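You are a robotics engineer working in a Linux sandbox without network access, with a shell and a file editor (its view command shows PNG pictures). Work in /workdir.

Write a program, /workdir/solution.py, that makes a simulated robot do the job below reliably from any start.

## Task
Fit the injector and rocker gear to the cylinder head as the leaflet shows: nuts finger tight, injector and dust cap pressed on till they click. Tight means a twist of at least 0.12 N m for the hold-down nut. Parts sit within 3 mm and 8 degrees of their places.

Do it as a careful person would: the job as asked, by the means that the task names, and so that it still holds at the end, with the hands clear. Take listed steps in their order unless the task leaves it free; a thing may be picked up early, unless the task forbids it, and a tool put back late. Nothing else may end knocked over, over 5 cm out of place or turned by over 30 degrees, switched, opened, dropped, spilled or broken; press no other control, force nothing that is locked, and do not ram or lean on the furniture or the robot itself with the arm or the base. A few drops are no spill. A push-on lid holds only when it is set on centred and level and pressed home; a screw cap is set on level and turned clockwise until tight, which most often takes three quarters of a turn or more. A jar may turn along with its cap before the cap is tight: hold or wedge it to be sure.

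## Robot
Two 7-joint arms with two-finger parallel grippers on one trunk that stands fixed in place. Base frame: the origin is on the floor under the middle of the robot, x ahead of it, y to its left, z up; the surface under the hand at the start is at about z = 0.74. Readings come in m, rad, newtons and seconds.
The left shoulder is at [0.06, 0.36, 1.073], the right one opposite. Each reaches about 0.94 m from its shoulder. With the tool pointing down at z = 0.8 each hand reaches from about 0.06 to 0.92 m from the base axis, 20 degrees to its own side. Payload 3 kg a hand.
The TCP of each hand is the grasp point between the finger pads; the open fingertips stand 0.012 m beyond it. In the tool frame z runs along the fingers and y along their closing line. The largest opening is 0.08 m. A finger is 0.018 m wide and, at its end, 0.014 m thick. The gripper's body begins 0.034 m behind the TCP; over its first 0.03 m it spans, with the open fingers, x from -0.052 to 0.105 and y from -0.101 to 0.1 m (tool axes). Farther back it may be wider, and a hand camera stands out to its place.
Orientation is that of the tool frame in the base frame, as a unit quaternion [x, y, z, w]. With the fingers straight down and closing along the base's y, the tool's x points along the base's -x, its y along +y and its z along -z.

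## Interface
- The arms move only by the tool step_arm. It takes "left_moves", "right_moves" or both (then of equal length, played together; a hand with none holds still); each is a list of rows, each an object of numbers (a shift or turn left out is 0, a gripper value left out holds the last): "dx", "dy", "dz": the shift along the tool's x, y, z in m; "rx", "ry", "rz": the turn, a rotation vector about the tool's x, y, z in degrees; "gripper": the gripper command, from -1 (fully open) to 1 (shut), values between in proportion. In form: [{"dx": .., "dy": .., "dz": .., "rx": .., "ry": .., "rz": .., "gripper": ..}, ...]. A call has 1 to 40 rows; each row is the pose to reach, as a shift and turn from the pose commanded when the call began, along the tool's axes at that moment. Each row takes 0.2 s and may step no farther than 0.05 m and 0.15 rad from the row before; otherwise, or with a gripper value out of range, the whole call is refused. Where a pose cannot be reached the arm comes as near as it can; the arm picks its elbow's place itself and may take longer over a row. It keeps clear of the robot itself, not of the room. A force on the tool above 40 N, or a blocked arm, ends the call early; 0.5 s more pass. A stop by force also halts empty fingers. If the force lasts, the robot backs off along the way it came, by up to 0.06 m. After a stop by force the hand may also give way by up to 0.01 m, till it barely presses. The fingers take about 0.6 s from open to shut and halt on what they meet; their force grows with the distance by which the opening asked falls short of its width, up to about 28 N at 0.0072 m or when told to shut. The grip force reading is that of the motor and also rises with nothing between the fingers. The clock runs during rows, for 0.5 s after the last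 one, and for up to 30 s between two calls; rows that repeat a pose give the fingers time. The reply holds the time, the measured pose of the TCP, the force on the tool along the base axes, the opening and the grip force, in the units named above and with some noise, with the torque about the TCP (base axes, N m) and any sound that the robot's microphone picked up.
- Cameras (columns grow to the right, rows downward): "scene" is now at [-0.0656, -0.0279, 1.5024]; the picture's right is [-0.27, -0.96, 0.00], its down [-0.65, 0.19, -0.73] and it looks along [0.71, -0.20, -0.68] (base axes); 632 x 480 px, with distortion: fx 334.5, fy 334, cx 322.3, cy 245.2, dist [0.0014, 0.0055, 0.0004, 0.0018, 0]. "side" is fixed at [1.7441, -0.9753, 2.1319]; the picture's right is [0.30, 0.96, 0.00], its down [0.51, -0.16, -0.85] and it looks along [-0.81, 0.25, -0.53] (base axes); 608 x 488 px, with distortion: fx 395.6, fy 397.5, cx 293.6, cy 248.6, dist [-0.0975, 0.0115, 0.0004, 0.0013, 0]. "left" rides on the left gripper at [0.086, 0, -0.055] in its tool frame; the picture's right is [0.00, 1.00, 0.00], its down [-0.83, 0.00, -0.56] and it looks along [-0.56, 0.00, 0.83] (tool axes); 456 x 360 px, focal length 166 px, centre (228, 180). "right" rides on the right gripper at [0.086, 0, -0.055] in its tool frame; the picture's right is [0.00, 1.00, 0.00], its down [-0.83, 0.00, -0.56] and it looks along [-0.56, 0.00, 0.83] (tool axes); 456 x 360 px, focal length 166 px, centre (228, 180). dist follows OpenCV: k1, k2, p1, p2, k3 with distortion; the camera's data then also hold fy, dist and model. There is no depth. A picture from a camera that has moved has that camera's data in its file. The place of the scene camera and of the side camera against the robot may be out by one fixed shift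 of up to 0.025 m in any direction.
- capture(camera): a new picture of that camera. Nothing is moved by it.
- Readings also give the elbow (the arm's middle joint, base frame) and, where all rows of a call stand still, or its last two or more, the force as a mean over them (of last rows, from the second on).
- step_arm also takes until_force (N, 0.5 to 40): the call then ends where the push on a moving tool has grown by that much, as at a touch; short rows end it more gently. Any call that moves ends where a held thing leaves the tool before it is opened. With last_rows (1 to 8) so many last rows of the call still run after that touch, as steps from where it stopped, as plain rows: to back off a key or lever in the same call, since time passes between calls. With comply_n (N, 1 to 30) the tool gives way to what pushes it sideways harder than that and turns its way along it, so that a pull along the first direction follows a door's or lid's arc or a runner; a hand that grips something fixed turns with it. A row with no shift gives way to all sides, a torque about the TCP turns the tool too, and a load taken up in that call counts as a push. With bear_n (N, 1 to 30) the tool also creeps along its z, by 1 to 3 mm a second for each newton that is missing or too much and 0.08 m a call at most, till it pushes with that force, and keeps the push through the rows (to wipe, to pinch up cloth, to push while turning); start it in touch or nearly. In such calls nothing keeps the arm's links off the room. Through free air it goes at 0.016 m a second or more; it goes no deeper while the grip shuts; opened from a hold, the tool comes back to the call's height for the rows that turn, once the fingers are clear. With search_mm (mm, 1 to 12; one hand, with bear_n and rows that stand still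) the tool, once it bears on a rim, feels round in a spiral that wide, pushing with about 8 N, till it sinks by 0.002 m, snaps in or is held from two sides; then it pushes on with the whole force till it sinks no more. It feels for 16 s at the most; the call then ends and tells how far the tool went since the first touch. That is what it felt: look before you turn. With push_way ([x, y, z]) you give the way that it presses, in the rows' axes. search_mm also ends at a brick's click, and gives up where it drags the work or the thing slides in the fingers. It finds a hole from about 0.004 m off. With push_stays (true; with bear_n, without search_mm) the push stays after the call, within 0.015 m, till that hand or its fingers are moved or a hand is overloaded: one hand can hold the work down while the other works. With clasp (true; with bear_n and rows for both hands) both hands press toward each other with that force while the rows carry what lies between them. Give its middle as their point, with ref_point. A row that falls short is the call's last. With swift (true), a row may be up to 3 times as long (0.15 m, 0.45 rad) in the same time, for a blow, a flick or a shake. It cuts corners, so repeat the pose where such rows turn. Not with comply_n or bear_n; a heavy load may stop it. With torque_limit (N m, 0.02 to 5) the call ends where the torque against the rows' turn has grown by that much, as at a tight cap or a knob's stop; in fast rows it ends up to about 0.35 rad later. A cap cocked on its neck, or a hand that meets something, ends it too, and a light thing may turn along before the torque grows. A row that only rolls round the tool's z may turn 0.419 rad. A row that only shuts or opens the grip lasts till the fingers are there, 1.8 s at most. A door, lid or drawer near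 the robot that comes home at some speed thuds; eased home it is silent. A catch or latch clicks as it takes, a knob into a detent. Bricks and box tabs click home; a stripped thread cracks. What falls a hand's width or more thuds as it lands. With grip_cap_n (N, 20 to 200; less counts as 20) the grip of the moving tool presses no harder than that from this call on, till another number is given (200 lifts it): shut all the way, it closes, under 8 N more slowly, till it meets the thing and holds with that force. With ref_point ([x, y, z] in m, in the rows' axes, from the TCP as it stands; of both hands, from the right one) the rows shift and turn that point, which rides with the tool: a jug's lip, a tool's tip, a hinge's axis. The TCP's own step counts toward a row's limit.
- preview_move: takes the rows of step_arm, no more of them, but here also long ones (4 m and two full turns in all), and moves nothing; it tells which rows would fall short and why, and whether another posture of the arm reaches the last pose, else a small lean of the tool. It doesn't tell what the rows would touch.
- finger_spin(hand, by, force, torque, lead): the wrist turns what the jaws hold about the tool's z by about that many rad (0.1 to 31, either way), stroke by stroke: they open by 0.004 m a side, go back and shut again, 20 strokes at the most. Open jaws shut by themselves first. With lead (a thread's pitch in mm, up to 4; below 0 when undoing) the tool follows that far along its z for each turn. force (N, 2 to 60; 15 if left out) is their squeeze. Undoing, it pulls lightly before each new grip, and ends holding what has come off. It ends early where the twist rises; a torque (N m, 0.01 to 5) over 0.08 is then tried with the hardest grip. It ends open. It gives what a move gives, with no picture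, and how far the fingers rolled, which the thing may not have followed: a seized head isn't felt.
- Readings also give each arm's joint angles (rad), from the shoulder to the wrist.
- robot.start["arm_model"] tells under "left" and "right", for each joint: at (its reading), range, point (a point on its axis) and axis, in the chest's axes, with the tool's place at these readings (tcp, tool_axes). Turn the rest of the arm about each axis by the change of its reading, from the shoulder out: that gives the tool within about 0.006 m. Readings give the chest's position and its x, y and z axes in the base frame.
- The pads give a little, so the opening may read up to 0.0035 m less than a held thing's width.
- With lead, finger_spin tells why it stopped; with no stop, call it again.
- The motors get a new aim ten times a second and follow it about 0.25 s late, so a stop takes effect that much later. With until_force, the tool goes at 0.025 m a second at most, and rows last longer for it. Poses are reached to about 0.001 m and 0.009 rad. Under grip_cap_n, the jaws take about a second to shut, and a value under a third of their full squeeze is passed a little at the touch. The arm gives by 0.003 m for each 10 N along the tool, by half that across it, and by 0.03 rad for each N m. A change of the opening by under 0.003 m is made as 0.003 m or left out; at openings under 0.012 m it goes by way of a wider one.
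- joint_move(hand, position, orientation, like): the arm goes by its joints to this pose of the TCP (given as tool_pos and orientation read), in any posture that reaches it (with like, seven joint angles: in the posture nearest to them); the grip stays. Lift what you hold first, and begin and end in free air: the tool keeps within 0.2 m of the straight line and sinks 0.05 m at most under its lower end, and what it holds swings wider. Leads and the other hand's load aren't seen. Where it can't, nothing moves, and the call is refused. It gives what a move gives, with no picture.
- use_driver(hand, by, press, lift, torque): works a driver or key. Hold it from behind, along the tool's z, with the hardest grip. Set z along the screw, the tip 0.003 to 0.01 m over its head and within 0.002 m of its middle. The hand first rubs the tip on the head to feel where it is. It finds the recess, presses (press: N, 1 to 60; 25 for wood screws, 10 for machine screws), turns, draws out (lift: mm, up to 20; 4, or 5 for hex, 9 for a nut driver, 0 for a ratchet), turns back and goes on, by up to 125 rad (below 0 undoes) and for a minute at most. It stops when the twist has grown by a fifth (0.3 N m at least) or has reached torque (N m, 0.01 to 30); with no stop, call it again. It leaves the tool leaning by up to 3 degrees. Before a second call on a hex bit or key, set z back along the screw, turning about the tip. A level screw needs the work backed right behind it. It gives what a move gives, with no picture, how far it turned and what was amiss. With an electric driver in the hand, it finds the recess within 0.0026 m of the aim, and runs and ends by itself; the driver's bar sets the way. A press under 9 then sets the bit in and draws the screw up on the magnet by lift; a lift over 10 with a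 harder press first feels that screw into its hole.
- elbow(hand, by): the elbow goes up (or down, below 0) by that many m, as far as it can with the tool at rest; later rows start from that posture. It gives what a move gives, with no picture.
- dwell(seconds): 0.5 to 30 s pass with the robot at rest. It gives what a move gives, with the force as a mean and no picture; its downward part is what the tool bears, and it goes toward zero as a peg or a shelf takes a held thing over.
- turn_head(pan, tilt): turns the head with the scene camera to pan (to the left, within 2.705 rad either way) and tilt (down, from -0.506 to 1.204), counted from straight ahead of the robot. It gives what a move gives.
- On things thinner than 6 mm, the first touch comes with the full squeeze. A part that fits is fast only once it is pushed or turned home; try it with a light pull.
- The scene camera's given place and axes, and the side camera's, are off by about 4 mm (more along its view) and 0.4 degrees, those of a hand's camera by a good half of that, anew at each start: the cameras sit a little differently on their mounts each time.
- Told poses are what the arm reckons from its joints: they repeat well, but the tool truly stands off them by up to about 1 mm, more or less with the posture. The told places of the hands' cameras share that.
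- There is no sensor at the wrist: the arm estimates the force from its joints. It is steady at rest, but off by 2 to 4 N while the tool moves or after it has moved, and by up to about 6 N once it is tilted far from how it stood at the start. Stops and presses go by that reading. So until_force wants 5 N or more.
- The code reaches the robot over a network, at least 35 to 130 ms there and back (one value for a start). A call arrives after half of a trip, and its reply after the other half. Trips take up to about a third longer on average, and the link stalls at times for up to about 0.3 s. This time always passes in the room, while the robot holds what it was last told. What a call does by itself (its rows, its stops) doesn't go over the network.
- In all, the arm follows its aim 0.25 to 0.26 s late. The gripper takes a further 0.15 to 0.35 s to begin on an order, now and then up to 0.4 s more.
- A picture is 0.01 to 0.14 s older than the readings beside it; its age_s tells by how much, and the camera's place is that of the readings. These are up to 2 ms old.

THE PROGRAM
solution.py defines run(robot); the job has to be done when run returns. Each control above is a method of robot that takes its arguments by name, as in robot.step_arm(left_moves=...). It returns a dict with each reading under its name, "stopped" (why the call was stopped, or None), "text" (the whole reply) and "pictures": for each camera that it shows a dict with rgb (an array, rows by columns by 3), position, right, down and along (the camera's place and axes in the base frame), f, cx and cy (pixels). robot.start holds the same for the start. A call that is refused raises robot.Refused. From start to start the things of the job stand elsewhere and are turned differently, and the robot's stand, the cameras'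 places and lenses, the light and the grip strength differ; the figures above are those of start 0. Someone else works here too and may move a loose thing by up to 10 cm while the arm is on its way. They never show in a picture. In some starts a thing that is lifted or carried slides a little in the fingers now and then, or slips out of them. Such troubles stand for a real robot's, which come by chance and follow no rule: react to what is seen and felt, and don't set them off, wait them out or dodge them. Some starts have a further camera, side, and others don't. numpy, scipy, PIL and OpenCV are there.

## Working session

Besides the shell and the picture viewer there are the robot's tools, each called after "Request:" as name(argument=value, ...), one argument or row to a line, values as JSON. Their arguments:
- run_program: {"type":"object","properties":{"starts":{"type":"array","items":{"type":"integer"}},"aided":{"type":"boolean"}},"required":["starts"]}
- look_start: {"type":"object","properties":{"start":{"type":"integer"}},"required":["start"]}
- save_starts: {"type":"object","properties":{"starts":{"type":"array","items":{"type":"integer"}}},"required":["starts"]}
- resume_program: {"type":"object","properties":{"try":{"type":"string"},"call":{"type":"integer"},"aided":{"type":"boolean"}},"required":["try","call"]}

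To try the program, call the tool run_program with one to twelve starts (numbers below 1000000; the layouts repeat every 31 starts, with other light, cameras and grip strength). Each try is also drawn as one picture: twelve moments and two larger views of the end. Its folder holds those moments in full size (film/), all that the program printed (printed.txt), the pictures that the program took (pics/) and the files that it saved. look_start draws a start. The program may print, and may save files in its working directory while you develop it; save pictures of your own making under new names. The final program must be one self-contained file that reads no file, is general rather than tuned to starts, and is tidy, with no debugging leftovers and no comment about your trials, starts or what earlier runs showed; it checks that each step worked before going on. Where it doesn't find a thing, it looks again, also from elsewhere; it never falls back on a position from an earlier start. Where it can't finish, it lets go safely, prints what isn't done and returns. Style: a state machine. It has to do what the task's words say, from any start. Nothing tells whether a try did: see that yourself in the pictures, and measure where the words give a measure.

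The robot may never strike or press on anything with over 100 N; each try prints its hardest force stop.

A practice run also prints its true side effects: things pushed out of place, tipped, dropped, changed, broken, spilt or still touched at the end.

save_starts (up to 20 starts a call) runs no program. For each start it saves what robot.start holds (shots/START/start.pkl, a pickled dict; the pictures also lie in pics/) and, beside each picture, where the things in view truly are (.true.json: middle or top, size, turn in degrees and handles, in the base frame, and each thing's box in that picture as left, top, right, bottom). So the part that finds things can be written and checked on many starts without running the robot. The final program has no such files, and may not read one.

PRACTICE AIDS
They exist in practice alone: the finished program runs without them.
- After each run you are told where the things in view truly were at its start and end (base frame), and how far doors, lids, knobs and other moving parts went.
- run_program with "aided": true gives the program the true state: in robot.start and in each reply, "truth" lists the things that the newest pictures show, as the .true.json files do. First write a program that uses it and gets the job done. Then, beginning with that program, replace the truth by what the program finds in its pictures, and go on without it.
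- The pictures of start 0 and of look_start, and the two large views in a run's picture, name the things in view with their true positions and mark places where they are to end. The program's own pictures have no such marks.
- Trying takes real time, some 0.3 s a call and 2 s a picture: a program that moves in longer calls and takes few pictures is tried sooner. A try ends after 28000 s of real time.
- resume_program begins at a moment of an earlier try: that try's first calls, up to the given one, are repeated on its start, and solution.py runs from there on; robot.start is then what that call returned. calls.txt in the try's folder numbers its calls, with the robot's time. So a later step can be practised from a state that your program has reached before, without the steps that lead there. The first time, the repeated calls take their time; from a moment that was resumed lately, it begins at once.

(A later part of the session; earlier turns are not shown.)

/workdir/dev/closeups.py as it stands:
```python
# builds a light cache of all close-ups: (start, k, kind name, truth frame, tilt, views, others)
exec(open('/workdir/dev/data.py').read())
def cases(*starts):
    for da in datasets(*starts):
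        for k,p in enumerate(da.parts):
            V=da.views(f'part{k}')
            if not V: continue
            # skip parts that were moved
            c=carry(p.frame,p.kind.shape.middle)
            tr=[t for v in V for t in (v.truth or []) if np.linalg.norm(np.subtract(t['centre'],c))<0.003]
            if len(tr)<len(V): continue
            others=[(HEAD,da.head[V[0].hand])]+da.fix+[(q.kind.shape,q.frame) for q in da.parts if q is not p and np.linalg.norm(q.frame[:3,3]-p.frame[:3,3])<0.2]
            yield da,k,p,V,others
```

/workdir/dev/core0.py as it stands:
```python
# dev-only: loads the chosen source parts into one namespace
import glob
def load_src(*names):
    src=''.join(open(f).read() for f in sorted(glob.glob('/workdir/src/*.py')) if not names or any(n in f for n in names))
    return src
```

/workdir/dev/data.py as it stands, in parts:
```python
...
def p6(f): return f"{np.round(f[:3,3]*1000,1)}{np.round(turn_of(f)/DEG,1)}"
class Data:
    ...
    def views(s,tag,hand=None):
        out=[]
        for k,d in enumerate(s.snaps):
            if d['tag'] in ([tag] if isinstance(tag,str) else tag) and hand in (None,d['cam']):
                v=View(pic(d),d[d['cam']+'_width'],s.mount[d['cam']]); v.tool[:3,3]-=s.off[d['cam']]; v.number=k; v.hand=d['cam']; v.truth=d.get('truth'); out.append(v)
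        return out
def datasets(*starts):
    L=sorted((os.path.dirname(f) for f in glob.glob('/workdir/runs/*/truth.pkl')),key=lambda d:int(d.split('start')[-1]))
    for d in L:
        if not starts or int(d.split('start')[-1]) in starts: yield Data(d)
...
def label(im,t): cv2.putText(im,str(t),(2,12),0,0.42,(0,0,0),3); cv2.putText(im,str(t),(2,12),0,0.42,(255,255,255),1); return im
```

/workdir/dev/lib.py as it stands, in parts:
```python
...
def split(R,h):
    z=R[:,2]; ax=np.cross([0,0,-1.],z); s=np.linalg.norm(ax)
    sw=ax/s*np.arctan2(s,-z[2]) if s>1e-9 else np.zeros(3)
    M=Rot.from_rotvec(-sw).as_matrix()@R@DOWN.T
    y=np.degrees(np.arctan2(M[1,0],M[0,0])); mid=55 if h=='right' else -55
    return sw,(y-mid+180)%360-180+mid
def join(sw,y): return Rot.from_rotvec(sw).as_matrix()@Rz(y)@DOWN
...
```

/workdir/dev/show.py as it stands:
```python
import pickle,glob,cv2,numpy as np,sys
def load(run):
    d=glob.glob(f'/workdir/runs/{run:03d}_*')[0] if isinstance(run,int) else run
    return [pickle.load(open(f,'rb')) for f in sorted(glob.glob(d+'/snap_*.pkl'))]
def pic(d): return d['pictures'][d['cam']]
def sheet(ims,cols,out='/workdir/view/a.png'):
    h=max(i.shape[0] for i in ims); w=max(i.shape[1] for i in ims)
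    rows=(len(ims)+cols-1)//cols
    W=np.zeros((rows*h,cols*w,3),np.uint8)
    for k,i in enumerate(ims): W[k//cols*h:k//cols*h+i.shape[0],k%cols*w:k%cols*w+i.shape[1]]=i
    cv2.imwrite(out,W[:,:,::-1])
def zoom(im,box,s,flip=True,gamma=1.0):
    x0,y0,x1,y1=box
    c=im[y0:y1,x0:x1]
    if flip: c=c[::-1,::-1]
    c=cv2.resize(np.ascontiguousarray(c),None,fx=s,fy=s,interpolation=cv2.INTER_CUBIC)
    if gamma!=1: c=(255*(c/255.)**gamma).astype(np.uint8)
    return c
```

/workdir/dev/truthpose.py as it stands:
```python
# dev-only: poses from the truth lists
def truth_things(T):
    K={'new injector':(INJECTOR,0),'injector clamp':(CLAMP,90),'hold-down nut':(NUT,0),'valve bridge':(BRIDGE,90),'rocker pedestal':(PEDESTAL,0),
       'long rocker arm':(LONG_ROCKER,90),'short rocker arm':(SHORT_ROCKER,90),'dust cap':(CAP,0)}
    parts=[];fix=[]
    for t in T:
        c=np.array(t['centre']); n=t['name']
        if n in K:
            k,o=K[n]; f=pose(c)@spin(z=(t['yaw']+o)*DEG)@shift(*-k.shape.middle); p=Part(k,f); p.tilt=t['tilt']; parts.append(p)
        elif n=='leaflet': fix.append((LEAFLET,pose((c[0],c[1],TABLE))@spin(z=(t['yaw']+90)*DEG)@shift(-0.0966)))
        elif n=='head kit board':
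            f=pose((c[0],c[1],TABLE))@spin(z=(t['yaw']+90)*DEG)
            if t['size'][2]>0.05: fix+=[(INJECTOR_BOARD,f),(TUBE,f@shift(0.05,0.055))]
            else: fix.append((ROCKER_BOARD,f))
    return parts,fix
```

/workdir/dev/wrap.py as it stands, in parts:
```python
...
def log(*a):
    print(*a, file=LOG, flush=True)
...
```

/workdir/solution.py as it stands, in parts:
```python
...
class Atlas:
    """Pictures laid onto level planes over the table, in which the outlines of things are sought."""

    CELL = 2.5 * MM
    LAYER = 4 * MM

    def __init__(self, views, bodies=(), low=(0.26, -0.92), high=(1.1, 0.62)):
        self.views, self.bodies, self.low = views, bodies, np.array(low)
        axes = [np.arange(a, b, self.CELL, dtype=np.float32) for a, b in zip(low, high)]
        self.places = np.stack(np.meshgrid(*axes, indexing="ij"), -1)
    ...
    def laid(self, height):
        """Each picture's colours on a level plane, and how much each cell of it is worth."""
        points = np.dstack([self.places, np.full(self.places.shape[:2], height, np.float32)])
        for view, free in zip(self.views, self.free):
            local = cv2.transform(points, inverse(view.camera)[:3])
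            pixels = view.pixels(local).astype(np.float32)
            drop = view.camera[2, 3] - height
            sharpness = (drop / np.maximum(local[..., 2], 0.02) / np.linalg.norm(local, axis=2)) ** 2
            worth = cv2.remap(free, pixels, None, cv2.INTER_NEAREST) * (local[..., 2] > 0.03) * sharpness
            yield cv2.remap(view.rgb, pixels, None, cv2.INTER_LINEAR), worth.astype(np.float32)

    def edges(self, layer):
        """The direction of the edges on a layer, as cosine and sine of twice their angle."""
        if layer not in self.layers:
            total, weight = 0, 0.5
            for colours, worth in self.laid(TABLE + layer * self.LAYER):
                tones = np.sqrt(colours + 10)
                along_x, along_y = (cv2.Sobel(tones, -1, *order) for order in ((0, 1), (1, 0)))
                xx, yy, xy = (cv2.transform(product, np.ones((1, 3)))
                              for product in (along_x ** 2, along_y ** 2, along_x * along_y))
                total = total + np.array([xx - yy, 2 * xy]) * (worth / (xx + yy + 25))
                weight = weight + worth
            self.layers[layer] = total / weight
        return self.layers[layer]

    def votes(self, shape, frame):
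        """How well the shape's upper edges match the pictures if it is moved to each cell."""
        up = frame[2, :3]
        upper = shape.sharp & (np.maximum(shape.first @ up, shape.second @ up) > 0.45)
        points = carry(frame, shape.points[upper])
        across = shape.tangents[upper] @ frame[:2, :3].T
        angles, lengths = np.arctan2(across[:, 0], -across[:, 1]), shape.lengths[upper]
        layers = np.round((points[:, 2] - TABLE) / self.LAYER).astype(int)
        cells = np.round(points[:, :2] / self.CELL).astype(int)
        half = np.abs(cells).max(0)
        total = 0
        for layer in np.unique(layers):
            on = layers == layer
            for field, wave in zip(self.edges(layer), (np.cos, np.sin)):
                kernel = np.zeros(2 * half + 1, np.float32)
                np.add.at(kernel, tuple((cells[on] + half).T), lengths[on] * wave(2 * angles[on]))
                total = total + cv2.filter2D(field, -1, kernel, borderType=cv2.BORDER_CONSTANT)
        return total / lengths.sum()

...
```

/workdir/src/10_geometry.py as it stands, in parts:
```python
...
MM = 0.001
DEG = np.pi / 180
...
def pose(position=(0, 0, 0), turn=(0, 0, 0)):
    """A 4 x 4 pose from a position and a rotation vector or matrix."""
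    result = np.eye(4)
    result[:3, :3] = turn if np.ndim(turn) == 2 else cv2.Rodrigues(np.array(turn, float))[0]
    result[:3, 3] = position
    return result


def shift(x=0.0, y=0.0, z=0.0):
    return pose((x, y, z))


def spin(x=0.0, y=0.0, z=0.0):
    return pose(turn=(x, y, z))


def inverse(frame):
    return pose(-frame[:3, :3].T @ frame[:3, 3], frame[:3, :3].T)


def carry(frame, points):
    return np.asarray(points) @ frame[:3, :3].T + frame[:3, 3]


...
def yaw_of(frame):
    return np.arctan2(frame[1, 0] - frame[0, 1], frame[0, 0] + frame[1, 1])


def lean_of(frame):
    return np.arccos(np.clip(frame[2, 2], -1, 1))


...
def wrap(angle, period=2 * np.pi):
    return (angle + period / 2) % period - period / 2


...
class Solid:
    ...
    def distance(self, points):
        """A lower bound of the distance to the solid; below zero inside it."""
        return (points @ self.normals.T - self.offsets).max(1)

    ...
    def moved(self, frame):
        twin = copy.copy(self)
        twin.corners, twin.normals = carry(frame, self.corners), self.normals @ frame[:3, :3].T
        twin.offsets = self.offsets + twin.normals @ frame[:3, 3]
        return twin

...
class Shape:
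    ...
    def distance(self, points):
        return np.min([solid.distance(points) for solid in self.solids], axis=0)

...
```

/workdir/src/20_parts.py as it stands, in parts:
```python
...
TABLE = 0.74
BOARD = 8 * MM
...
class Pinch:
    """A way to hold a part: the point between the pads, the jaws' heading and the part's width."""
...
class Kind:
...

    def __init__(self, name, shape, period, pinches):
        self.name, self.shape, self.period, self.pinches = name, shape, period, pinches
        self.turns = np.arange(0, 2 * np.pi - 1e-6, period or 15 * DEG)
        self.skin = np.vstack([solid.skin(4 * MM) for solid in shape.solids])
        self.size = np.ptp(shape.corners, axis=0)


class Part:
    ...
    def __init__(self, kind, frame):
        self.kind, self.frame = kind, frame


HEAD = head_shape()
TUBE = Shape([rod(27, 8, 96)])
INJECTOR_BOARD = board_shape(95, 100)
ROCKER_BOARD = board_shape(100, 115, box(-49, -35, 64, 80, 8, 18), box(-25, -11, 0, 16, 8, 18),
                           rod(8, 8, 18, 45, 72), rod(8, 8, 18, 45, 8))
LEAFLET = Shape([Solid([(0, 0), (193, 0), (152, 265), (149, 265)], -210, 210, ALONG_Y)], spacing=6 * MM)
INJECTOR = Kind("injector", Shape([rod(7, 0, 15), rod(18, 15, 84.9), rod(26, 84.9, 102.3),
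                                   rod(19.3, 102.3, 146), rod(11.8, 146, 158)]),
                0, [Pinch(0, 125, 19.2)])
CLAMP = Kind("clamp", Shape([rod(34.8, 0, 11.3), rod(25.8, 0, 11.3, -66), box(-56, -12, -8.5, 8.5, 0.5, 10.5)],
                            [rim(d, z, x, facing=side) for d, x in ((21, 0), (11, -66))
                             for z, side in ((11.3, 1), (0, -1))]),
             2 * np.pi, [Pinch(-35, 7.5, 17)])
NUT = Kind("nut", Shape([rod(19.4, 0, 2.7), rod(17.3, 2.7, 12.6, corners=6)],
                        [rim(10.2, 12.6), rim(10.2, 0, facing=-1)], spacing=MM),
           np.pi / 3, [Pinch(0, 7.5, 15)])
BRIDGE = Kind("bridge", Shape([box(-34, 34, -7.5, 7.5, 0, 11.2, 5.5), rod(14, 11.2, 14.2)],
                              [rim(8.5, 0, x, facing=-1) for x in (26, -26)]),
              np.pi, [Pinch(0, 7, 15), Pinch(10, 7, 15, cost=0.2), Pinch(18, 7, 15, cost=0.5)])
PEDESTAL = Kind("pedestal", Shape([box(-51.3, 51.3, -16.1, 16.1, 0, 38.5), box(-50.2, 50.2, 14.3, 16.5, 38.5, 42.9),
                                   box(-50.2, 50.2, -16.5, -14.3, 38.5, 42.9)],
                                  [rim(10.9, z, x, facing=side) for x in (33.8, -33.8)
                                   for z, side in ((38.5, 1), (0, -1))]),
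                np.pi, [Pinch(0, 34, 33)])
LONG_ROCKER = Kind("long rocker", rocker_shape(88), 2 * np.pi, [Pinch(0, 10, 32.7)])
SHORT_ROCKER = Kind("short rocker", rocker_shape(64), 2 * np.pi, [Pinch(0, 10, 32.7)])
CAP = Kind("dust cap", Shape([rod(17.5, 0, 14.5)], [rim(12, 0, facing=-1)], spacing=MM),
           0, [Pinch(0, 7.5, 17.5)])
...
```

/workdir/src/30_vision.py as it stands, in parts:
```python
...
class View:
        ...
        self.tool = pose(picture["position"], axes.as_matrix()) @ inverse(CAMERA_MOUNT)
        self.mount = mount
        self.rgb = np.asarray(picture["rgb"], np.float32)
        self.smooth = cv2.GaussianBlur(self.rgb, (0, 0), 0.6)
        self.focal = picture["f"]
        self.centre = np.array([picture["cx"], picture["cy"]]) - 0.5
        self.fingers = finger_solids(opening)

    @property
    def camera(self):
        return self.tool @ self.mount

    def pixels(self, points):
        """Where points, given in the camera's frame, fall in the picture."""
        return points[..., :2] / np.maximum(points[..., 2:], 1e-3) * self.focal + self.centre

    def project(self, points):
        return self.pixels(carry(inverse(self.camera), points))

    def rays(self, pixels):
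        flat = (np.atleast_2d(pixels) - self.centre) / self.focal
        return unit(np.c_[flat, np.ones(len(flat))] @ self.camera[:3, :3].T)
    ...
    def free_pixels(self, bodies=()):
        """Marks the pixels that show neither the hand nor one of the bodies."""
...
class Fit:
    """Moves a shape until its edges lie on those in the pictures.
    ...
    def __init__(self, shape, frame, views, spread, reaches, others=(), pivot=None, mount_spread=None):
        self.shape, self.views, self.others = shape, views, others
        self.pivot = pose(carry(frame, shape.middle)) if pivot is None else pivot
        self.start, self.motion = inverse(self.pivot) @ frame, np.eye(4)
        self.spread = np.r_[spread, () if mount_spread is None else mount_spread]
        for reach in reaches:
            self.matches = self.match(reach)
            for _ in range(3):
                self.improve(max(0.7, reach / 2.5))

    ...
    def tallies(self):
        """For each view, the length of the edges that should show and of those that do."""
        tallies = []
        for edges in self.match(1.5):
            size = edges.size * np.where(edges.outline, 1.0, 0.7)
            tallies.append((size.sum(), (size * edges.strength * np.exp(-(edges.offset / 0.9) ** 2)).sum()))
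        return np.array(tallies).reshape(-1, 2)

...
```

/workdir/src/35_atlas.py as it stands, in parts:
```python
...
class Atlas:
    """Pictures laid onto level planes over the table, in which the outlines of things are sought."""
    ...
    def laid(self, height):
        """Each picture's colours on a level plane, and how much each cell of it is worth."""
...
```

```bash
cd /workdir && cat > dev/t_fg.py <<'E'
exec(open('/workdir/dev/data.py').read())
ims=[]
def mosaic(A,height):
    tot=0;wt=1e-3
    for c,w in A.laid(height):
        t=np.log(c+12); w=w**2
        tot=tot+t*w[...,None]; wt=wt+w
    return tot/wt[...,None],wt
for da in datasets(*map(int,sys.argv[1:])):
    h=da.head['right']; A=Atlas(da.views(('survey','calibrate')),[(HEAD,h)]+[b for b in da.fix if b[0] in (LEAFLET,TUBE)],(0.28,h[1,3]-0.6),(1.04,h[1,3]+0.6))
    M,wt=mosaic(A,TABLE+0.018)
    seen=wt>0.05
    M[~seen]=np.median(M[seen],0)
    B=cv2.medianBlur(np.clip((M-2.5)*80,0,255).astype(np.uint8),41).astype(np.float32)/80+2.5
    D=M-B; l=D.mean(2); ch=np.linalg.norm(D-l[...,None],axis=2)
    im=np.dstack([np.clip(-l*400,0,255),np.clip(ch*1200,0,255),np.clip((D[...,0]-D[...,1])*2000,0,255)]).astype(np.uint8)
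    ims.append(label(np.ascontiguousarray(im[::-1,::-1]),da.start))
    ims.append(np.clip(np.exp(M)-12,0,255).astype(np.uint8)[::-1,::-1])
sheet(ims[::2]+ims[1::2],3)
E
python3 dev/t_fg.py 0 2 25
```

```text
(no output)
```

View /workdir/view/a.png

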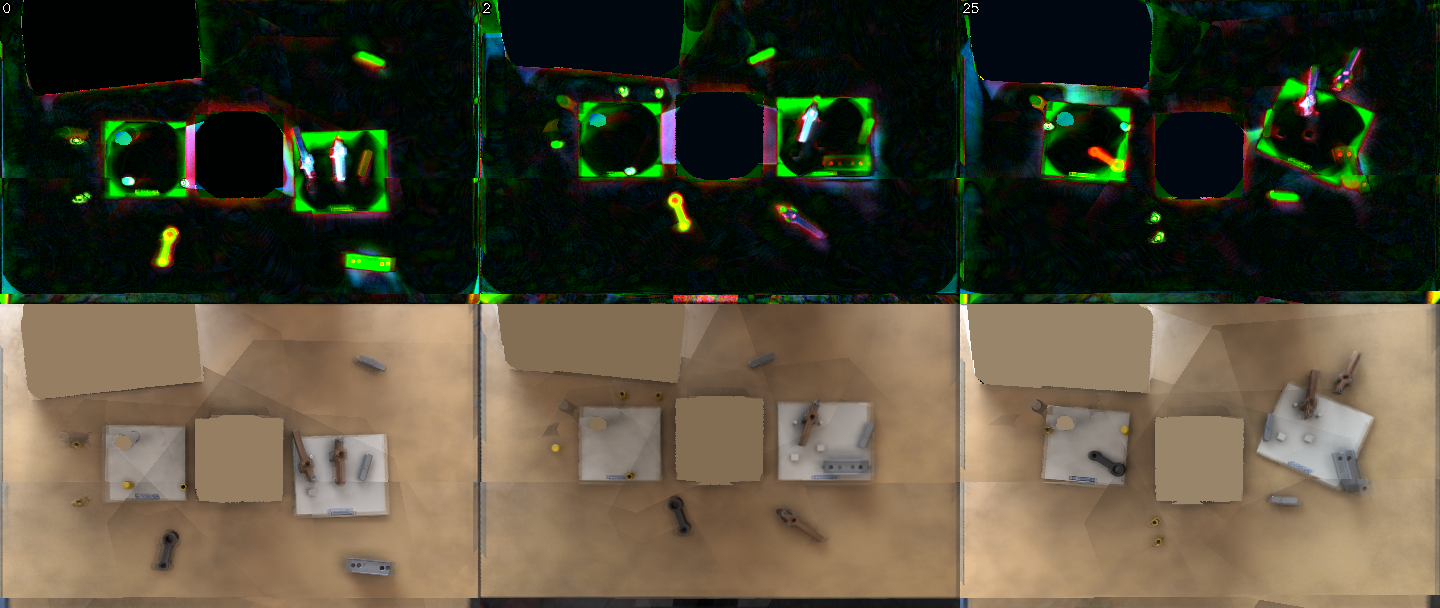

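```bash
cd /workdir && cat > src/35_atlas.py <<'E'


# ---------------------------------------------------------------- finding things on the table

class Atlas:
    """Pictures laid onto level planes over the table, in which the outlines of things are sought."""

    def __init__(self, views, bodies, centre, half, cell=2.5 * MM):
        self.views, self.cell, self.layer = views, cell, 1.6 * cell
        axes = [np.arange(c - h, c + h, cell, dtype=np.float32) for c, h in zip(centre, half)]
        self.places = np.stack(np.meshgrid(*axes, indexing="ij"), -1)
        self.free = [view.free_pixels(bodies) for view in views]
        self.layers = {}

    def laid(self, height):
        """Each picture's colours on a level plane, and how much each cell of it is worth."""
        points = np.dstack([self.places, np.full(self.places.shape[:2], height, np.float32)])
        for view, free in zip(self.views, self.free):
            local = cv2.transform(points, inverse(view.camera)[:3])
            pixels = view.pixels(local).astype(np.float32)
            drop = view.camera[2, 3] - height
            sharpness = (drop / np.maximum(local[..., 2], 0.02) / np.linalg.norm(local, axis=2)) ** 2
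            worth = cv2.remap(free, pixels, None, cv2.INTER_NEAREST) * (local[..., 2] > 0.03) * sharpness
            if worth.any():
                yield cv2.remap(view.rgb, pixels, None, cv2.INTER_LINEAR), worth.astype(np.float32)

    def edges(self, layer):
        """The direction of the edges on a layer, as cosine and sine of twice their angle."""
        if layer not in self.layers:
            total, weight = np.zeros((2, *self.places.shape[:2]), np.float32), 0.5
            for colours, worth in self.laid(TABLE + layer * self.layer):
                tones = np.sqrt(colours + 10)
                along_x, along_y = (cv2.Sobel(tones, -1, *order) for order in ((0, 1), (1, 0)))
                xx, yy, xy = (cv2.transform(product, np.ones((1, 3)))
                              for product in (along_x ** 2, along_y ** 2, along_x * along_y))
                total += np.array([xx - yy, 2 * xy]) * (worth / (xx + yy + 25))
                weight = weight + worth
            self.layers[layer] = total / weight
        return self.layers[layer]

    def yellowness(self, height):
        """How much less blue than green a level plane shows, compared with most of it."""
        total, weight = np.zeros(self.places.shape[:2], np.float32), 0.3
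        for colours, worth in self.laid(height):
            tint = np.log((colours[..., 1] + 12) / (colours[..., 2] + 12))
            total += (tint - np.percentile(tint[worth > 0.1 * worth.max()], 60)) * worth
            weight = weight + worth
        return total / weight

    def summed(self, field, points, weights):
        """The weighted sum of the field over the points, as they are moved to each cell."""
        cells = np.round(points[:, :2] / self.cell).astype(int)
        half = np.abs(cells).max(0)
        kernel = np.zeros(2 * half + 1, np.float32)
        np.add.at(kernel, tuple((cells + half).T), weights)
        return cv2.filter2D(field, -1, kernel, borderType=cv2.BORDER_CONSTANT)

    def votes(self, shape, frame):
        """How well the shape's upper edges match the pictures if it is moved to each cell."""
        up = frame[2, :3]
        upper = shape.sharp & (np.maximum(shape.first @ up, shape.second @ up) > 0.45)
        points = carry(frame, shape.points[upper])
        across = shape.tangents[upper] @ frame[:2, :3].T
        angles, lengths = np.arctan2(across[:, 0], -across[:, 1]), shape.lengths[upper]
        layers = np.round((points[:, 2] - TABLE) / self.layer).astype(int)
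        return sum(self.summed(field, points[layers == layer], (lengths * wave(2 * angles))[layers == layer])
                   for layer in np.unique(layers)
                   for field, wave in zip(self.edges(layer), (np.cos, np.sin))) / lengths.sum()

    def best(self, frames, merit_of, count):
        """The merits and poses of the best places to which one of the frames can be moved."""
        merit = np.full(self.places.shape[:2], -1, np.float32)
        which = np.zeros(merit.shape, int)
        for index, frame in enumerate(frames):
            votes = merit_of(frame)
            which[votes > merit] = index
            merit = np.maximum(merit, votes)
        size = 2 * int(12 * MM / self.cell) + 1
        tops = np.argwhere((merit >= cv2.dilate(merit, np.ones((size, size)))) & (merit > 0))
        tops = sorted(map(tuple, tops), key=lambda cell: -merit[cell])[:count]
        return [(merit[cell], shift(*self.places[cell]) @ frames[which[cell]]) for cell in tops]

    def outlines(self, shape, headings, count=1, roll=0.0, floors=(TABLE,)):
        """The likeliest poses of a shape that lies, rolled by so much, on one of the floors."""
        rolled = spin(x=roll) @ shift(*-shape.middle)
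        lift = -carry(rolled, shape.corners)[:, 2].min()
        frames = [shift(z=floor + lift) @ spin(z=heading) @ rolled for floor in floors for heading in headings]
        return [frame for _, frame in self.best(frames, functools.partial(self.votes, shape), count)]

    def yellow_spots(self, count):
        """The middles of small yellow things."""
        def merit_of(frame):
            return cv2.GaussianBlur(np.maximum(self.yellowness(frame[2, 3]), 0), (0, 0), 5 * MM / self.cell)
        frames = [shift(z=TABLE + height * MM) for height in (7, 11, 15)]
        return [frame[:3, 3] for merit, frame in self.best(frames, merit_of, count) if merit > 0.08]

    def paper_edge(self, width, headings):
        """The pose of the straight edge behind which the wood gives way to paper of that width."""
        paleness = -self.yellowness(TABLE)
        along = np.arange(-width / 2 - 0.04, width / 2 + 0.04, self.cell)
        strips = np.array([(x, y, 0) for x in np.array([-9, -5, 5, 9]) * MM for y in along])
        weights = np.sign(strips[:, 0]) * np.where(np.abs(strips[:, 1]) < width / 2, 1, -1) / len(along)
        frames = [shift(z=TABLE) @ spin(z=heading) for heading in headings]
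        return self.best(frames, lambda frame: self.summed(paleness, carry(frame, strips), weights), 1)[0]
E
cat > dev/t_fix.py <<'E'
exec(open('/workdir/dev/data.py').read())
FLAT=(0.005,0.005,0.0007,0.001,0.001,0.05)
for da in datasets(*map(int,sys.argv[1:])):
    h=da.head['right']; t=time.time(); V=da.views(('survey','calibrate'))
    B=[(HEAD,h)]; out=[]
    for shape,side in ((INJECTOR_BOARD,1),(ROCKER_BOARD,-1),(LEAFLET,0)):
        A=Atlas(V,B,(0.66,h[1,3]),(0.38,0.6))
        if shape is LEAFLET: m,f=A.paper_edge(0.42,np.arange(-24,25,1.5)*DEG)
        else: m=0; f=A.outlines(shape,np.arange(-33,34,3)*DEG)[0]
        F=Fit(shape,f,V,FLAT,(3,2,1.5),B); B.append((shape,F.frame))
        T=[g for s,g in da.fix if s is shape]
        e=lambda f: f"{p6(min((inverse(g)@f for g in T),key=lambda d:np.linalg.norm(d[:3,3])))}" if T else 'no truth'
        d=min((inverse(g)@F.frame for g in T),key=lambda d:np.linalg.norm(d[:3,3])) if T else np.eye(4)
        out.append(f"{m:.2f} {F.support:.2f} {d[:2,3]*1000} {yaw_of(d)/DEG:.1f}")
    print(da.start,' | '.join(out),round(time.time()-t),flush=True)
E
(python3 dev/t_fix.py $(seq 0 15) > /tmp/a.txt & python3 dev/t_fix.py $(seq 16 30) > /tmp/b.txt; wait); cat /tmp/a.txt /tmp/b.txt
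```

```text
0 0.00 0.00 [-0.32  0.94] -0.2 | 0.00 0.00 [0.07 0.4 ] 0.1 | 0.24 0.00 [ 0.12 -0.55] 0.5 2
1 0.00 0.00 [-1.2   1.74] 0.2 | 0.00 0.00 [0.09 1.09] 0.1 | 0.34 0.00 [-540.35 -793.94] 2.9 2
2 0.00 0.00 [-0.22  0.68] 0.1 | 0.00 0.00 [0.1 0.6] -0.1 | 0.35 0.00 [-512.35 -768.36] 6.0 2
3 0.00 0.00 [-0.33  1.52] -0.2 | 0.00 0.00 [0.87 0.57] 0.1 | 0.26 0.00 [ 1.79 -0.68] 0.2 2
4 0.00 0.00 [-0.76  0.6 ] 0.0 | 0.00 0.00 [-0.2   0.75] -0.0 | 0.40 0.00 [-598.7  -729.84] 0.0 2
5 0.00 0.00 [-0.77  1.57] 0.1 | 0.00 0.00 [-0.71  0.05] 0.0 | 0.29 0.00 [ 0.55 -0.53] 0.1 2
6 0.00 0.00 [-0.21 -0.44] -0.0 | 0.00 0.00 [ 0.45 -0.77] -0.3 | 0.26 0.00 [ 0.94 -0.63] 0.0 2
7 0.00 0.00 [-0.53  0.08] 0.5 | 0.00 0.00 [-0.46 -0.6 ] -0.1 | 0.27 0.00 [1.47 0.1 ] 0.0 2
8 0.00 0.00 [0.15 0.61] 0.0 | 0.00 0.00 [ 0.64 -0.16] -0.5 | 0.23 0.00 [ 1.62 -0.73] 0.1 2
9 0.00 0.00 [-1.28  0.21] 0.1 | 0.00 0.00 [0.26 0.19] 0.2 | 0.26 0.00 [-0.26 -0.47] 0.1 2
10 0.00 0.00 [-0.18  0.38] -0.0 | 0.00 0.00 [ 0.01 -0.49] -0.6 | 0.26 0.00 [ 2.31 -0.16] -0.2 2
11 0.00 0.00 [-1.31  0.55] 0.2 | 0.00 0.00 [-0.11 -0.36] -0.2 | 0.28 0.00 [ 0.01 -0.68] 0.2 2
12 0.00 0.00 [-0.22  1.67] 0.1 | 0.00 0.00 [ 0.08 -0.54] -0.9 | 0.27 0.00 [ 1.28 -0.68] 0.1 2
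13 0.00 0.00 [0.51 2.19] -0.0 | 0.00 0.00 [0.9  0.43] -0.0 | 0.29 0.00 [ 0.74 -0.28] 0.3 2
14 0.00 0.00 [-0.35  1.02] 0.2 | 0.00 0.00 [0.57 0.52] -0.0 | 0.27 0.00 [2.33 8.83] 0.1 2
15 0.00 0.00 [-0.39  1.16] 0.2 | 0.00 0.00 [0.65 1.08] -0.1 | 0.37 0.00 [-623.88 -636.64] -0.9 2
16 0.00 0.00 [-0.39  0.17] -0.1 | 0.00 0.00 [0.08 0.15] -0.2 | 0.22 0.00 [ 0.59 -0.14] 0.5 2
17 0.00 0.00 [-0.04  0.24] -0.2 | 0.00 0.00 [0.79 0.69] 0.0 | 0.38 0.00 [-580.27   72.22] -3.0 2
18 0.00 0.00 [-0.27 -0.17] -0.3 | 0.00 0.00 [0.48 0.22] -0.8 | 0.38 0.00 [-568.96 -763.47] 1.9 2
19 0.00 0.00 [-0.46  0.44] 0.1 | 0.00 0.00 [0.12 0.46] -0.0 | 0.25 0.00 [1.97 0.51] -0.4 2
20 0.00 0.00 [-0.22  0.75] -0.0 | 0.00 0.00 [-0.66 -0.16] 0.0 | 0.37 0.00 [-515.09 -786.35] 5.1 2
21 0.00 0.00 [-0.62  0.89] 0.4 | 0.00 0.00 [0.7  0.79] -0.0 | 0.39 0.00 [-686.82 -594.71] -8.9 2
22 0.00 0.00 [ 0.15 -1.33] 0.1 | 0.00 0.00 [-0.07 -0.63] 0.0 | 0.24 0.00 [2.64 0.23] -0.3 2
23 0.00 0.00 [-0.15  1.77] 0.1 | 0.00 0.00 [0.53 1.06] 0.3 | 0.24 0.00 [0.95 0.14] -0.1 2
24 0.00 0.00 [-0.67  0.48] -0.3 | 0.00 0.00 [-0.6   0.46] 0.0 | 0.28 0.00 [-0.29 -0.38] 0.3 2
25 0.00 0.00 [0.07 0.72] -0.0 | 0.00 0.00 [1.   0.19] -0.4 | 0.25 0.00 [2.1  0.13] -0.0 2
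26 0.00 0.00 [-1.13  0.96] -0.0 | 0.00 0.00 [-1.63 -1.51] 0.1 | 0.25 0.00 [-0.97 -1.85] 0.0 2
27 0.00 0.00 [-0.78 -0.34] -0.3 | 0.00 0.00 [0.44 0.27] 0.1 | 0.35 0.00 [-601.49  -10.77] 4.1 2
28 0.00 0.00 [-0.27  1.06] -0.2 | 0.00 0.00 [0.59 0.38] 0.2 | 0.33 0.00 [-656.28 -586.15] -8.0 2
29 0.00 0.00 [-0.49  1.2 ] 0.7 | 0.00 0.00 [0.45 1.04] 0.1 | 0.24 0.00 [0.18 0.9 ] 0.1 2
30 0.00 0.00 [0.92 0.54] 0.1 | 0.00 0.00 [ 0.91 -0.89] -0.1 | 0.24 0.00 [ 2.87 -0.06] 0.2 2
```

```bash
cd /workdir && python3 - <<'E'
s=open('src/30_vision.py').read()
s=s.replace("self.shape, self.views, self.others = shape, views, others","self.shape, self.views, self.others = shape, views, tuple(others)")
s+='''
    @property
    def merit(self):
        """The length of the edges that show, less a share of all those that should."""
        return self.tallies.sum(0) @ (-0.3, 1)
'''
open('src/30_vision.py','w').write(s)
s=open('src/35_atlas.py').read()
s=s.replace('''    def paper_edge(self, width, headings):
        """The pose of the straight edge behind which the wood gives way to paper of that width."""''','''    def paper_edges(self, width, headings, count):
        """The poses of straight edges behind which the wood gives way to paper of that width."""''')
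s=s.replace("        return self.best(frames, lambda frame: self.summed(paleness, carry(frame, strips), weights), 1)[0]\n",
"""        edges = self.best(frames, lambda frame: self.summed(paleness, carry(frame, strips), weights), count)
        return [frame for _, frame in edges]
""")
open('src/35_atlas.py','w').write(s)
s=open('src/20_parts.py').read()
s=s.replace('''    def __init__(self, name, shape, period, pinches):
        self.name, self.shape, self.period, self.pinches = name, shape, period, pinches
''','''    def __init__(self, name, shape, period, pinches, rolls=(0, 90, -90, 180)):
        self.name, self.shape, self.period, self.pinches = name, shape, period, pinches
        self.rolls = np.array(rolls) * DEG
''')
s=s.replace("2 * np.pi, [Pinch(-35, 7.5, 17)])","2 * np.pi, [Pinch(-35, 7.5, 17)], rolls=(0,))")
s=s.replace('''        self.kind, self.frame = kind, frame
''','''        self.kind, self.frame = kind, frame

    @property
    def middle(self):
        return carry(self.frame, self.kind.shape.middle)
''')
open('src/20_parts.py','w').write(s)
E
cat > src/37_locate.py <<'E'


LOOSE = (4 * MM, 4 * MM, 3 * MM, 0.15, 0.15, 0.2)
LEVEL = (4 * MM, 4 * MM, 1 * MM, 0.002, 0.002, 0.1)
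FLOORS = (TABLE, TABLE + BOARD)
LOOKALIKES = ((INJECTOR,), (PEDESTAL,), (CLAMP,), (LONG_ROCKER, SHORT_ROCKER), (BRIDGE,), (NUT, CAP))


def lookalikes(kind):
    return next(kinds for kinds in LOOKALIKES if kind in kinds)


def nearby(bodies, point, radius):
    return [(shape, frame) for shape, frame in bodies if shape.distance(carry(inverse(frame), [point]))[0] < radius]


def small_attitudes(kind):
    """The ways in which a nut or a cap may stand, lean or lie."""
    leans = [(0, 0), (180, 0)] + list(itertools.product((35, 90), range(0, 360, 45)))
    if kind is NUT:
        leans += itertools.product((75,), range(22, 360, 45))
    return [spin(z=heading * DEG) @ spin(x=lean * DEG) @ spin(z=turn * DEG) @ shift(*-kind.shape.middle)
            for lean, heading in leans for turn in ((0, 30) if kind is NUT else (0,))]


def first_guesses(kind, atlas):
    if kind in (NUT, CAP):
        return [pose(spot) @ attitude for spot in atlas.yellow_spots(1) for attitude in small_attitudes(kind)]
    headings = np.arange(0, 360, 6) * DEG
    return [frame for roll in kind.rolls for frame in atlas.outlines(kind.shape, headings, 2, roll, FLOORS)]


def refined(kind, frame, views, bodies):
    """The fit of a part whose pose is nearly known; one that lies level is held to that."""
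    fit = Fit(kind.shape, frame, views, LOOSE, (4, 3, 2, 1.5), bodies)
    if lean_of(fit.frame) < (8 if kind in (NUT, CAP) else 2) * DEG:
        level = pose(fit.frame[:3, 3]) @ spin(z=yaw_of(fit.frame))
        fit = Fit(kind.shape, level, views, LEVEL, (2, 1.5), bodies)
    return fit


def recognise(kinds, point, views, bodies):
    """Which of the kinds lies about the point, and the fit that tells how."""
    half = 0.02 if NUT in kinds else 0.1
    bodies = nearby(bodies, point, 0.2)
    atlas = Atlas(views, bodies, point[:2], (half, half), 1.25 * MM)
    rough = [(kind, Fit(kind.shape, frame, views, LOOSE, (6, 4, 2.5), bodies))
             for kind in kinds for frame in first_guesses(kind, atlas)]
    rough.sort(key=lambda option: -option[1].merit)
    fits = [(kind, refined(kind, fit.frame, views, bodies)) for kind, fit in rough[:5]]
    return max(fits, key=lambda option: option[1].merit, default=(None, None))
E
cat > dev/t_loc.py <<'E'
exec(open('/workdir/dev/closeups.py').read())
rng=np.random.default_rng(0); R={}
names=sys.argv[1].split(',')
for da,k,p,V,others in cases(*map(int,sys.argv[2:])):
    if p.kind is INJECTOR or not any(n in p.kind.name for n in names): continue
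    t=time.time(); c=p.middle+np.r_[rng.uniform(-0.008,0.008,2),0]
    kind,fit=recognise(lookalikes(p.kind),c,V,[o for o in others if o[0] in (HEAD,LEAFLET,TUBE,INJECTOR.shape)])
    if kind is None: print(da.start,p.kind.name,'NONE'); continue
    e=(carry(fit.frame,kind.shape.middle)-p.middle)*1000; lean=lean_of(fit.frame)/DEG
    dy=wrap(yaw_of(fit.frame)-yaw_of(p.frame),kind.period or 1e-9)/DEG if p.tilt<15 else 0
    bad=kind is not p.kind or np.abs(e).max()>2 or abs(lean-p.tilt)>5 or (abs(dy)>3 and kind is not NUT)
    R[da.start,k]=(kind.name,fit.frame,fit.support)
    print('BAD' if bad else 'ok ',da.start,k,p.kind.name,'->',kind.name,e,f'lean {lean:.0f}/{p.tilt} dy {dy:.1f} sup {fit.support:.2f} {time.time()-t:.1f}s',flush=True)
pickle.dump(R,open(f'/workdir/dev/loc_{names[0]}.pkl','wb'))
E
(timeout 560 python3 dev/t_loc.py nut,cap > /tmp/a.txt & timeout 560 python3 dev/t_loc.py ped,clamp,rocker,bridge > /tmp/b.txt; wait); wc -l /tmp/a.txt /tmp/b.txt; grep -v '^ok' /tmp/a.txt /tmp/b.txt; grep -v 'lean 0/0' /tmp/a.txt | grep ok; for k in nut cap; do grep "$k -> " /tmp/a.txt | awk '{print $(NF-1)}' | sort -n | tr '\n' ' '; echo; done;  for k in pedestal clamp rocker bridge; do grep "$k -> " /tmp/b.txt | awk '{print $(NF-1)}' | sort -n | tr '\n' ' '; echo; done; tail -2 /tmp/a.txt /tmp/b.txt
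```

```text
  121 /tmp/a.txt
   69 /tmp/b.txt
  190 total
/tmp/a.txt:BAD 0 8 nut -> dust cap [-2.73  9.11 -4.48] lean 10/0 dy 0.0 sup 0.23 1.0s
/tmp/a.txt:BAD 0 9 nut -> nut [-0.43 -4.46 -5.26] lean 89/0 dy 1.2 sup 0.44 1.4s
/tmp/a.txt:BAD 0 10 nut -> nut [-0.97  1.48  0.43] lean 14/0 dy -27.5 sup 0.50 0.9s
/tmp/a.txt:BAD 1 9 nut -> nut [-2.32  2.61  0.27] lean 50/0 dy 5.5 sup 0.39 0.9s
/tmp/a.txt:BAD 1 10 nut -> nut [-0.42  2.24 -1.32] lean 56/0 dy 17.7 sup 0.36 1.4s
/tmp/a.txt:BAD 2 8 nut -> dust cap [-4.12  0.06  1.27] lean 84/0 dy -0.0 sup 0.27 1.4s
/tmp/a.txt:BAD 2 9 nut -> nut [-1.44  1.76  1.09] lean 31/0 dy 25.1 sup 0.46 1.4s
/tmp/a.txt:BAD 3 8 nut -> nut [-0.83  1.22 -0.75] lean 11/0 dy -29.8 sup 0.55 1.3s
/tmp/a.txt:BAD 3 9 nut -> nut [-2.8   2.37 -1.58] lean 91/0 dy -21.1 sup 0.38 1.0s
/tmp/a.txt:BAD 3 10 nut -> nut [-1.83  2.92  0.7 ] lean 0/0 dy -24.4 sup 0.43 1.2s
/tmp/a.txt:BAD 4 8 nut -> nut [-0.22 -0.62 -2.41] lean 46/33 dy 0.0 sup 0.56 0.9s
/tmp/a.txt:BAD 5 7 dust cap -> dust cap [ 0.17 -0.13 -0.18] lean 9/0 dy 0.0 sup 0.76 1.5s
/tmp/a.txt:BAD 5 8 nut -> nut [ 1.64 -4.96  1.17] lean 53/0 dy 25.3 sup 0.37 1.3s
/tmp/a.txt:BAD 5 9 nut -> nut [ 0.57  1.19 -1.03] lean 14/0 dy -20.8 sup 0.44 1.3s
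/tmp/a.txt:BAD 5 10 nut -> nut [0.03 2.06 0.74] lean 9/0 dy 29.1 sup 0.45 1.5s
/tmp/a.txt:BAD 6 8 nut -> nut [-1.1   2.42  1.1 ] lean 29/0 dy 0.7 sup 0.37 1.4s
/tmp/a.txt:BAD 6 10 nut -> nut [ 1.9  -6.86 -6.3 ] lean 92/0 dy -23.7 sup 0.39 1.5s
/tmp/a.txt:BAD 7 10 nut -> nut [1.51 1.57 2.7 ] lean 25/0 dy 27.8 sup 0.40 1.5s
/tmp/a.txt:BAD 9 8 nut -> nut [-1.6  -1.39 -1.7 ] lean 74/0 dy -25.8 sup 0.40 1.5s
/tmp/a.txt:BAD 9 9 nut -> nut [-0.88 -2.78 -1.02] lean 43/27 dy 0.0 sup 0.47 1.0s
/tmp/a.txt:BAD 9 10 nut -> nut [-0.23  1.24  0.89] lean 12/0 dy -28.9 sup 0.48 1.3s
/tmp/a.txt:BAD 10 7 dust cap -> dust cap [-0.99 -4.14 -1.56] lean 27/0 dy -0.0 sup 0.51 1.6s
/tmp/a.txt:BAD 10 8 nut -> nut [-0.27  0.52 -5.7 ] lean 175/0 dy -5.9 sup 0.58 1.5s
/tmp/a.txt:BAD 10 9 nut -> nut [-1.97  2.46  2.28] lean 0/0 dy 18.0 sup 0.38 1.3s
/tmp/a.txt:BAD 11 8 nut -> dust cap [-11.25  -0.04  -0.3 ] lean 39/0 dy -0.0 sup 0.21 1.4s
/tmp/a.txt:BAD 11 9 nut -> nut [-1.73  0.85 -0.38] lean 13/0 dy -27.0 sup 0.42 1.3s
/tmp/a.txt:BAD 11 10 nut -> dust cap [ -0.74 -11.53 -11.9 ] lean 12/0 dy -0.0 sup 0.45 1.5s
/tmp/a.txt:BAD 12 8 nut -> dust cap [ -0.08 -13.32 -13.59] lean 8/0 dy -0.0 sup 0.30 1.4s
/tmp/a.txt:BAD 12 9 nut -> nut [-4.21 -0.1   1.94] lean 9/0 dy 26.1 sup 0.38 1.3s
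/tmp/a.txt:BAD 13 8 nut -> nut [ 0.16 -3.26  1.19] lean 49/0 dy 25.1 sup 0.41 1.3s
/tmp/a.txt:BAD 13 9 nut -> nut [-1.39  0.89 -1.23] lean 156/0 dy 23.6 sup 0.42 1.3s
/tmp/a.txt:BAD 13 10 nut -> nut [-1.81  3.12  0.08] lean 53/0 dy 22.7 sup 0.40 1.5s
/tmp/a.txt:BAD 14 9 nut -> nut [-0.32 -2.77 -0.92] lean 84/0 dy -24.8 sup 0.38 1.3s
/tmp/a.txt:BAD 14 10 nut -> nut [ 0.17 -2.82 -0.62] lean 80/0 dy -16.9 sup 0.42 1.2s
/tmp/a.txt:BAD 15 7 dust cap -> dust cap [ 0.4  -0.16 -2.25] lean 0/0 dy -0.0 sup 0.77 1.2s
/tmp/a.txt:BAD 15 8 nut -> nut [ 0.46 12.9   2.3 ] lean 72/0 dy -0.5 sup 0.33 1.4s
/tmp/a.txt:BAD 15 9 nut -> nut [-0.11 -1.53  0.71] lean 14/0 dy 29.1 sup 0.48 1.2s
/tmp/a.txt:BAD 15 10 nut -> nut [-0.48  0.79 -1.37] lean 14/0 dy 29.4 sup 0.49 1.2s
/tmp/a.txt:BAD 16 8 nut -> nut [-1.37  2.08 -0.92] lean 92/0 dy -21.3 sup 0.36 1.2s
/tmp/a.txt:BAD 16 9 nut -> nut [ 0.69  0.03 -6.61] lean 165/0 dy -21.9 sup 0.55 0.9s
/tmp/a.txt:BAD 16 10 nut -> nut [-1.27  2.33  0.4 ] lean 41/0 dy -20.3 sup 0.44 1.2s
/tmp/a.txt:BAD 17 8 nut -> nut [ 0.54 -0.    0.57] lean 91/103 dy 0.0 sup 0.43 1.4s
/tmp/a.txt:BAD 17 9 nut -> dust cap [-2.44 -2.65 -2.32] lean 19/0 dy 0.0 sup 0.37 1.2s
/tmp/a.txt:BAD 17 10 nut -> dust cap [-12.17  -5.97   8.2 ] lean 28/0 dy -0.0 sup 0.18 1.0s
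/tmp/a.txt:BAD 19 8 nut -> nut [ 2.1   0.06 -0.67] lean 52/38 dy 0.0 sup 0.58 1.4s
/tmp/a.txt:BAD 19 9 nut -> nut [-0.9  -0.79 -1.95] lean 80/0 dy -19.0 sup 0.41 1.4s
/tmp/a.txt:BAD 20 8 nut -> dust cap [-1.27  0.22 -4.49] lean 27/0 dy 0.0 sup 0.52 1.4s
/tmp/a.txt:BAD 20 9 nut -> nut [-1.49  1.08 -1.14] lean 19/0 dy 12.1 sup 0.46 1.0s
/tmp/a.txt:BAD 20 10 nut -> dust cap [-0.74 -8.59 -3.6 ] lean 39/0 dy -0.0 sup 0.26 1.2s
/tmp/a.txt:BAD 21 8 nut -> nut [ 0.18  0.68 -3.12] lean 37/35 dy 0.0 sup 0.55 1.4s
/tmp/a.txt:BAD 21 9 nut -> nut [-0.59  1.94 -1.28] lean 9/0 dy 29.9 sup 0.49 1.3s
/tmp/a.txt:BAD 21 10 nut -> nut [-1.1  -0.19 -0.71] lean 14/0 dy -29.8 sup 0.46 1.0s
/tmp/a.txt:BAD 22 8 nut -> nut [-0.46  1.84  1.9 ] lean 88/0 dy -25.9 sup 0.39 1.3s
/tmp/a.txt:BAD 23 8 nut -> nut [-1.32  2.13 -0.45] lean 82/0 dy 26.4 sup 0.43 0.9s
/tmp/a.txt:BAD 23 9 nut -> nut [-2.93  3.87  1.19] lean 44/0 dy 27.8 sup 0.40 1.2s
/tmp/a.txt:BAD 23 10 nut -> nut [0.7  4.45 0.8 ] lean 47/0 dy 13.8 sup 0.43 1.5s
/tmp/a.txt:BAD 24 7 dust cap -> dust cap [-0.52  1.02 -0.39] lean 13/0 dy -0.0 sup 0.67 1.4s
/tmp/a.txt:BAD 24 8 nut -> nut [-0.98 -0.72 -3.27] lean 81/0 dy 9.3 sup 0.36 1.2s
/tmp/a.txt:BAD 24 9 nut -> nut [-1.86 -0.12 -1.61] lean 80/0 dy 11.3 sup 0.37 1.2s
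/tmp/a.txt:BAD 25 9 nut -> nut [ 1.42 -3.08  1.13] lean 82/0 dy -2.8 sup 0.34 1.2s
/tmp/a.txt:BAD 25 10 nut -> nut [-2.87  3.9   1.2 ] lean 49/0 dy 12.1 sup 0.40 1.0s
/tmp/a.txt:BAD 26 7 dust cap -> dust cap [-0.64  2.17 -1.11] lean 0/0 dy 0.0 sup 0.53 1.3s
/tmp/a.txt:BAD 26 8 nut -> nut [0.97 4.86 1.7 ] lean 72/0 dy -0.4 sup 0.34 1.0s
/tmp/a.txt:BAD 26 9 nut -> dust cap [-0.77 -5.04 -0.24] lean 45/0 dy 0.0 sup 0.30 1.3s
/tmp/a.txt:BAD 26 10 nut -> dust cap [ 1.22  0.04 -6.08] lean 30/38 dy 0.0 sup 0.41 1.0s
/tmp/a.txt:BAD 27 8 nut -> nut [-0.24  1.09  0.34] lean 14/0 dy -5.5 sup 0.50 1.5s
/tmp/a.txt:BAD 27 9 nut -> nut [-0.67 -2.15 -0.88] lean 95/0 dy -7.2 sup 0.33 1.3s
/tmp/a.txt:BAD 28 8 nut -> nut [ 0.69 -0.3  -7.29] lean 167/0 dy 22.9 sup 0.47 1.5s
/tmp/a.txt:BAD 28 9 nut -> nut [ 0.25  1.99 -1.7 ] lean 88/0 dy 17.9 sup 0.35 1.2s
/tmp/a.txt:BAD 28 10 nut -> nut [-4.37  1.94  0.31] lean 85/0 dy -12.9 sup 0.37 1.4s
/tmp/a.txt:BAD 29 8 nut -> nut [ 0.26 -0.72 -3.25] lean 11/0 dy 26.6 sup 0.45 1.4s
/tmp/a.txt:BAD 29 10 nut -> nut [-1.42  1.5  -0.57] lean 17/0 dy 29.1 sup 0.49 0.7s
/tmp/a.txt:BAD 30 7 dust cap -> dust cap [15.72  0.04 -3.71] lean 96/0 dy -0.0 sup 0.25 1.4s
/tmp/a.txt:BAD 30 8 nut -> nut [-0.18  1.97 -0.02] lean 17/0 dy 23.9 sup 0.36 1.2s
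/tmp/a.txt:BAD 30 9 nut -> nut [-1.2   0.75 -0.03] lean 18/0 dy -29.6 sup 0.37 1.4s
/tmp/a.txt:BAD 30 10 nut -> nut [ 2.22 -1.22 -2.73] lean 91/0 dy 19.7 sup 0.31 1.2s
/tmp/b.txt:BAD 1 2 bridge -> bridge [25.2  70.94 -3.13] lean 0/8 dy -14.8 sup 0.72 2.7s
/tmp/b.txt:BAD 2 5 pedestal -> pedestal [ 3.13 -0.61  1.67] lean 10/0 dy -0.1 sup 0.47 2.9s
/tmp/b.txt:BAD 5 3 long rocker -> short rocker [-10.34  -5.76   0.99] lean 4/5 dy 0.1 sup 0.63 19.9s
/tmp/b.txt:BAD 8 5 pedestal -> pedestal [-0.76 -2.48 -0.6 ] lean 86/7 dy -6.2 sup 0.33 3.4s
/tmp/b.txt:BAD 10 3 long rocker -> long rocker [ 2.48  1.76 -1.9 ] lean 93/114 dy 0.0 sup 0.28 21.7s
/tmp/b.txt:BAD 11 3 long rocker -> short rocker [-11.41   4.52   3.14] lean 7/10 dy 0.1 sup 0.37 21.9s
ok  12 10 nut -> nut [ 0.1   0.07 -0.67] lean 30/32 dy 0.0 sup 0.55 1.0s
ok  14 7 dust cap -> dust cap [0.01 0.89 0.29] lean 91/89 dy 0.0 sup 0.74 1.5s
ok  18 8 nut -> nut [ 1.08  0.2  -0.29] lean 37/35 dy 0.0 sup 0.45 1.4s
ok  18 10 nut -> nut [ 0.33 -0.04 -0.67] lean 33/32 dy 0.0 sup 0.47 0.9s
ok  21 7 dust cap -> dust cap [-0.68 -0.06  0.01] lean 90/90 dy 0.0 sup 0.64 1.4s
ok  22 9 nut -> nut [ 0.25 -1.55  0.89] lean 29/27 dy 0.0 sup 0.52 1.5s
ok  23 7 dust cap -> dust cap [-0.62  0.76 -0.28] lean 90/90 dy 0.0 sup 0.70 1.4s
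ok  27 10 nut -> nut [ 0.27  0.04 -1.19] lean 40/38 dy 0.0 sup 0.49 1.5s
ok  29 9 nut -> nut [-0.11  0.44 -0.93] lean 31/32 dy 0.0 sup 0.57 1.0s
0.18 0.21 0.23 0.26 0.27 0.30 0.30 0.31 0.33 0.33 0.34 0.34 0.35 0.36 0.36 0.36 0.36 0.37 0.37 0.37 0.37 0.37 0.37 0.38 0.38 0.38 0.38 0.38 0.39 0.39 0.39 0.40 0.40 0.40 0.40 0.40 0.41 0.41 0.41 0.41 0.42 0.42 0.42 0.43 0.43 0.43 0.43 0.43 0.43 0.44 0.44 0.44 0.45 0.45 0.45 0.45 0.46 0.46 0.46 0.47 0.47 0.47 0.48 0.48 0.49 0.49 0.49 0.49 0.49 0.50 0.50 0.50 0.52 0.52 0.52 0.55 0.55 0.55 0.55 0.55 0.55 0.56 0.56 0.56 0.57 0.58 0.58 0.61 0.63 0.65 
0.25 0.51 0.53 0.63 0.63 0.64 0.65 0.66 0.66 0.67 0.68 0.68 0.68 0.70 0.70 0.70 0.70 0.71 0.71 0.71 0.74 0.75 0.75 0.75 0.75 0.76 0.76 0.76 0.76 0.77 0.81 
0.33 0.35 0.42 0.47 0.48 0.48 0.50 0.53 0.55 0.57 0.61 
0.58 0.60 0.60 0.61 0.62 0.63 0.64 0.71 0.71 0.73 0.73 0.74 
0.28 0.37 0.40 0.41 0.44 0.45 0.47 0.48 0.50 0.50 0.50 0.56 0.56 0.58 0.60 0.61 0.61 0.61 0.63 0.63 0.65 0.70 
0.44 0.46 0.49 0.50 0.53 0.54 0.56 0.56 0.57 0.58 0.58 0.58 0.59 0.60 0.60 0.60 0.60 0.61 0.62 0.64 0.69 0.70 0.72 0.75 tail: option used in invalid context -- 2
```

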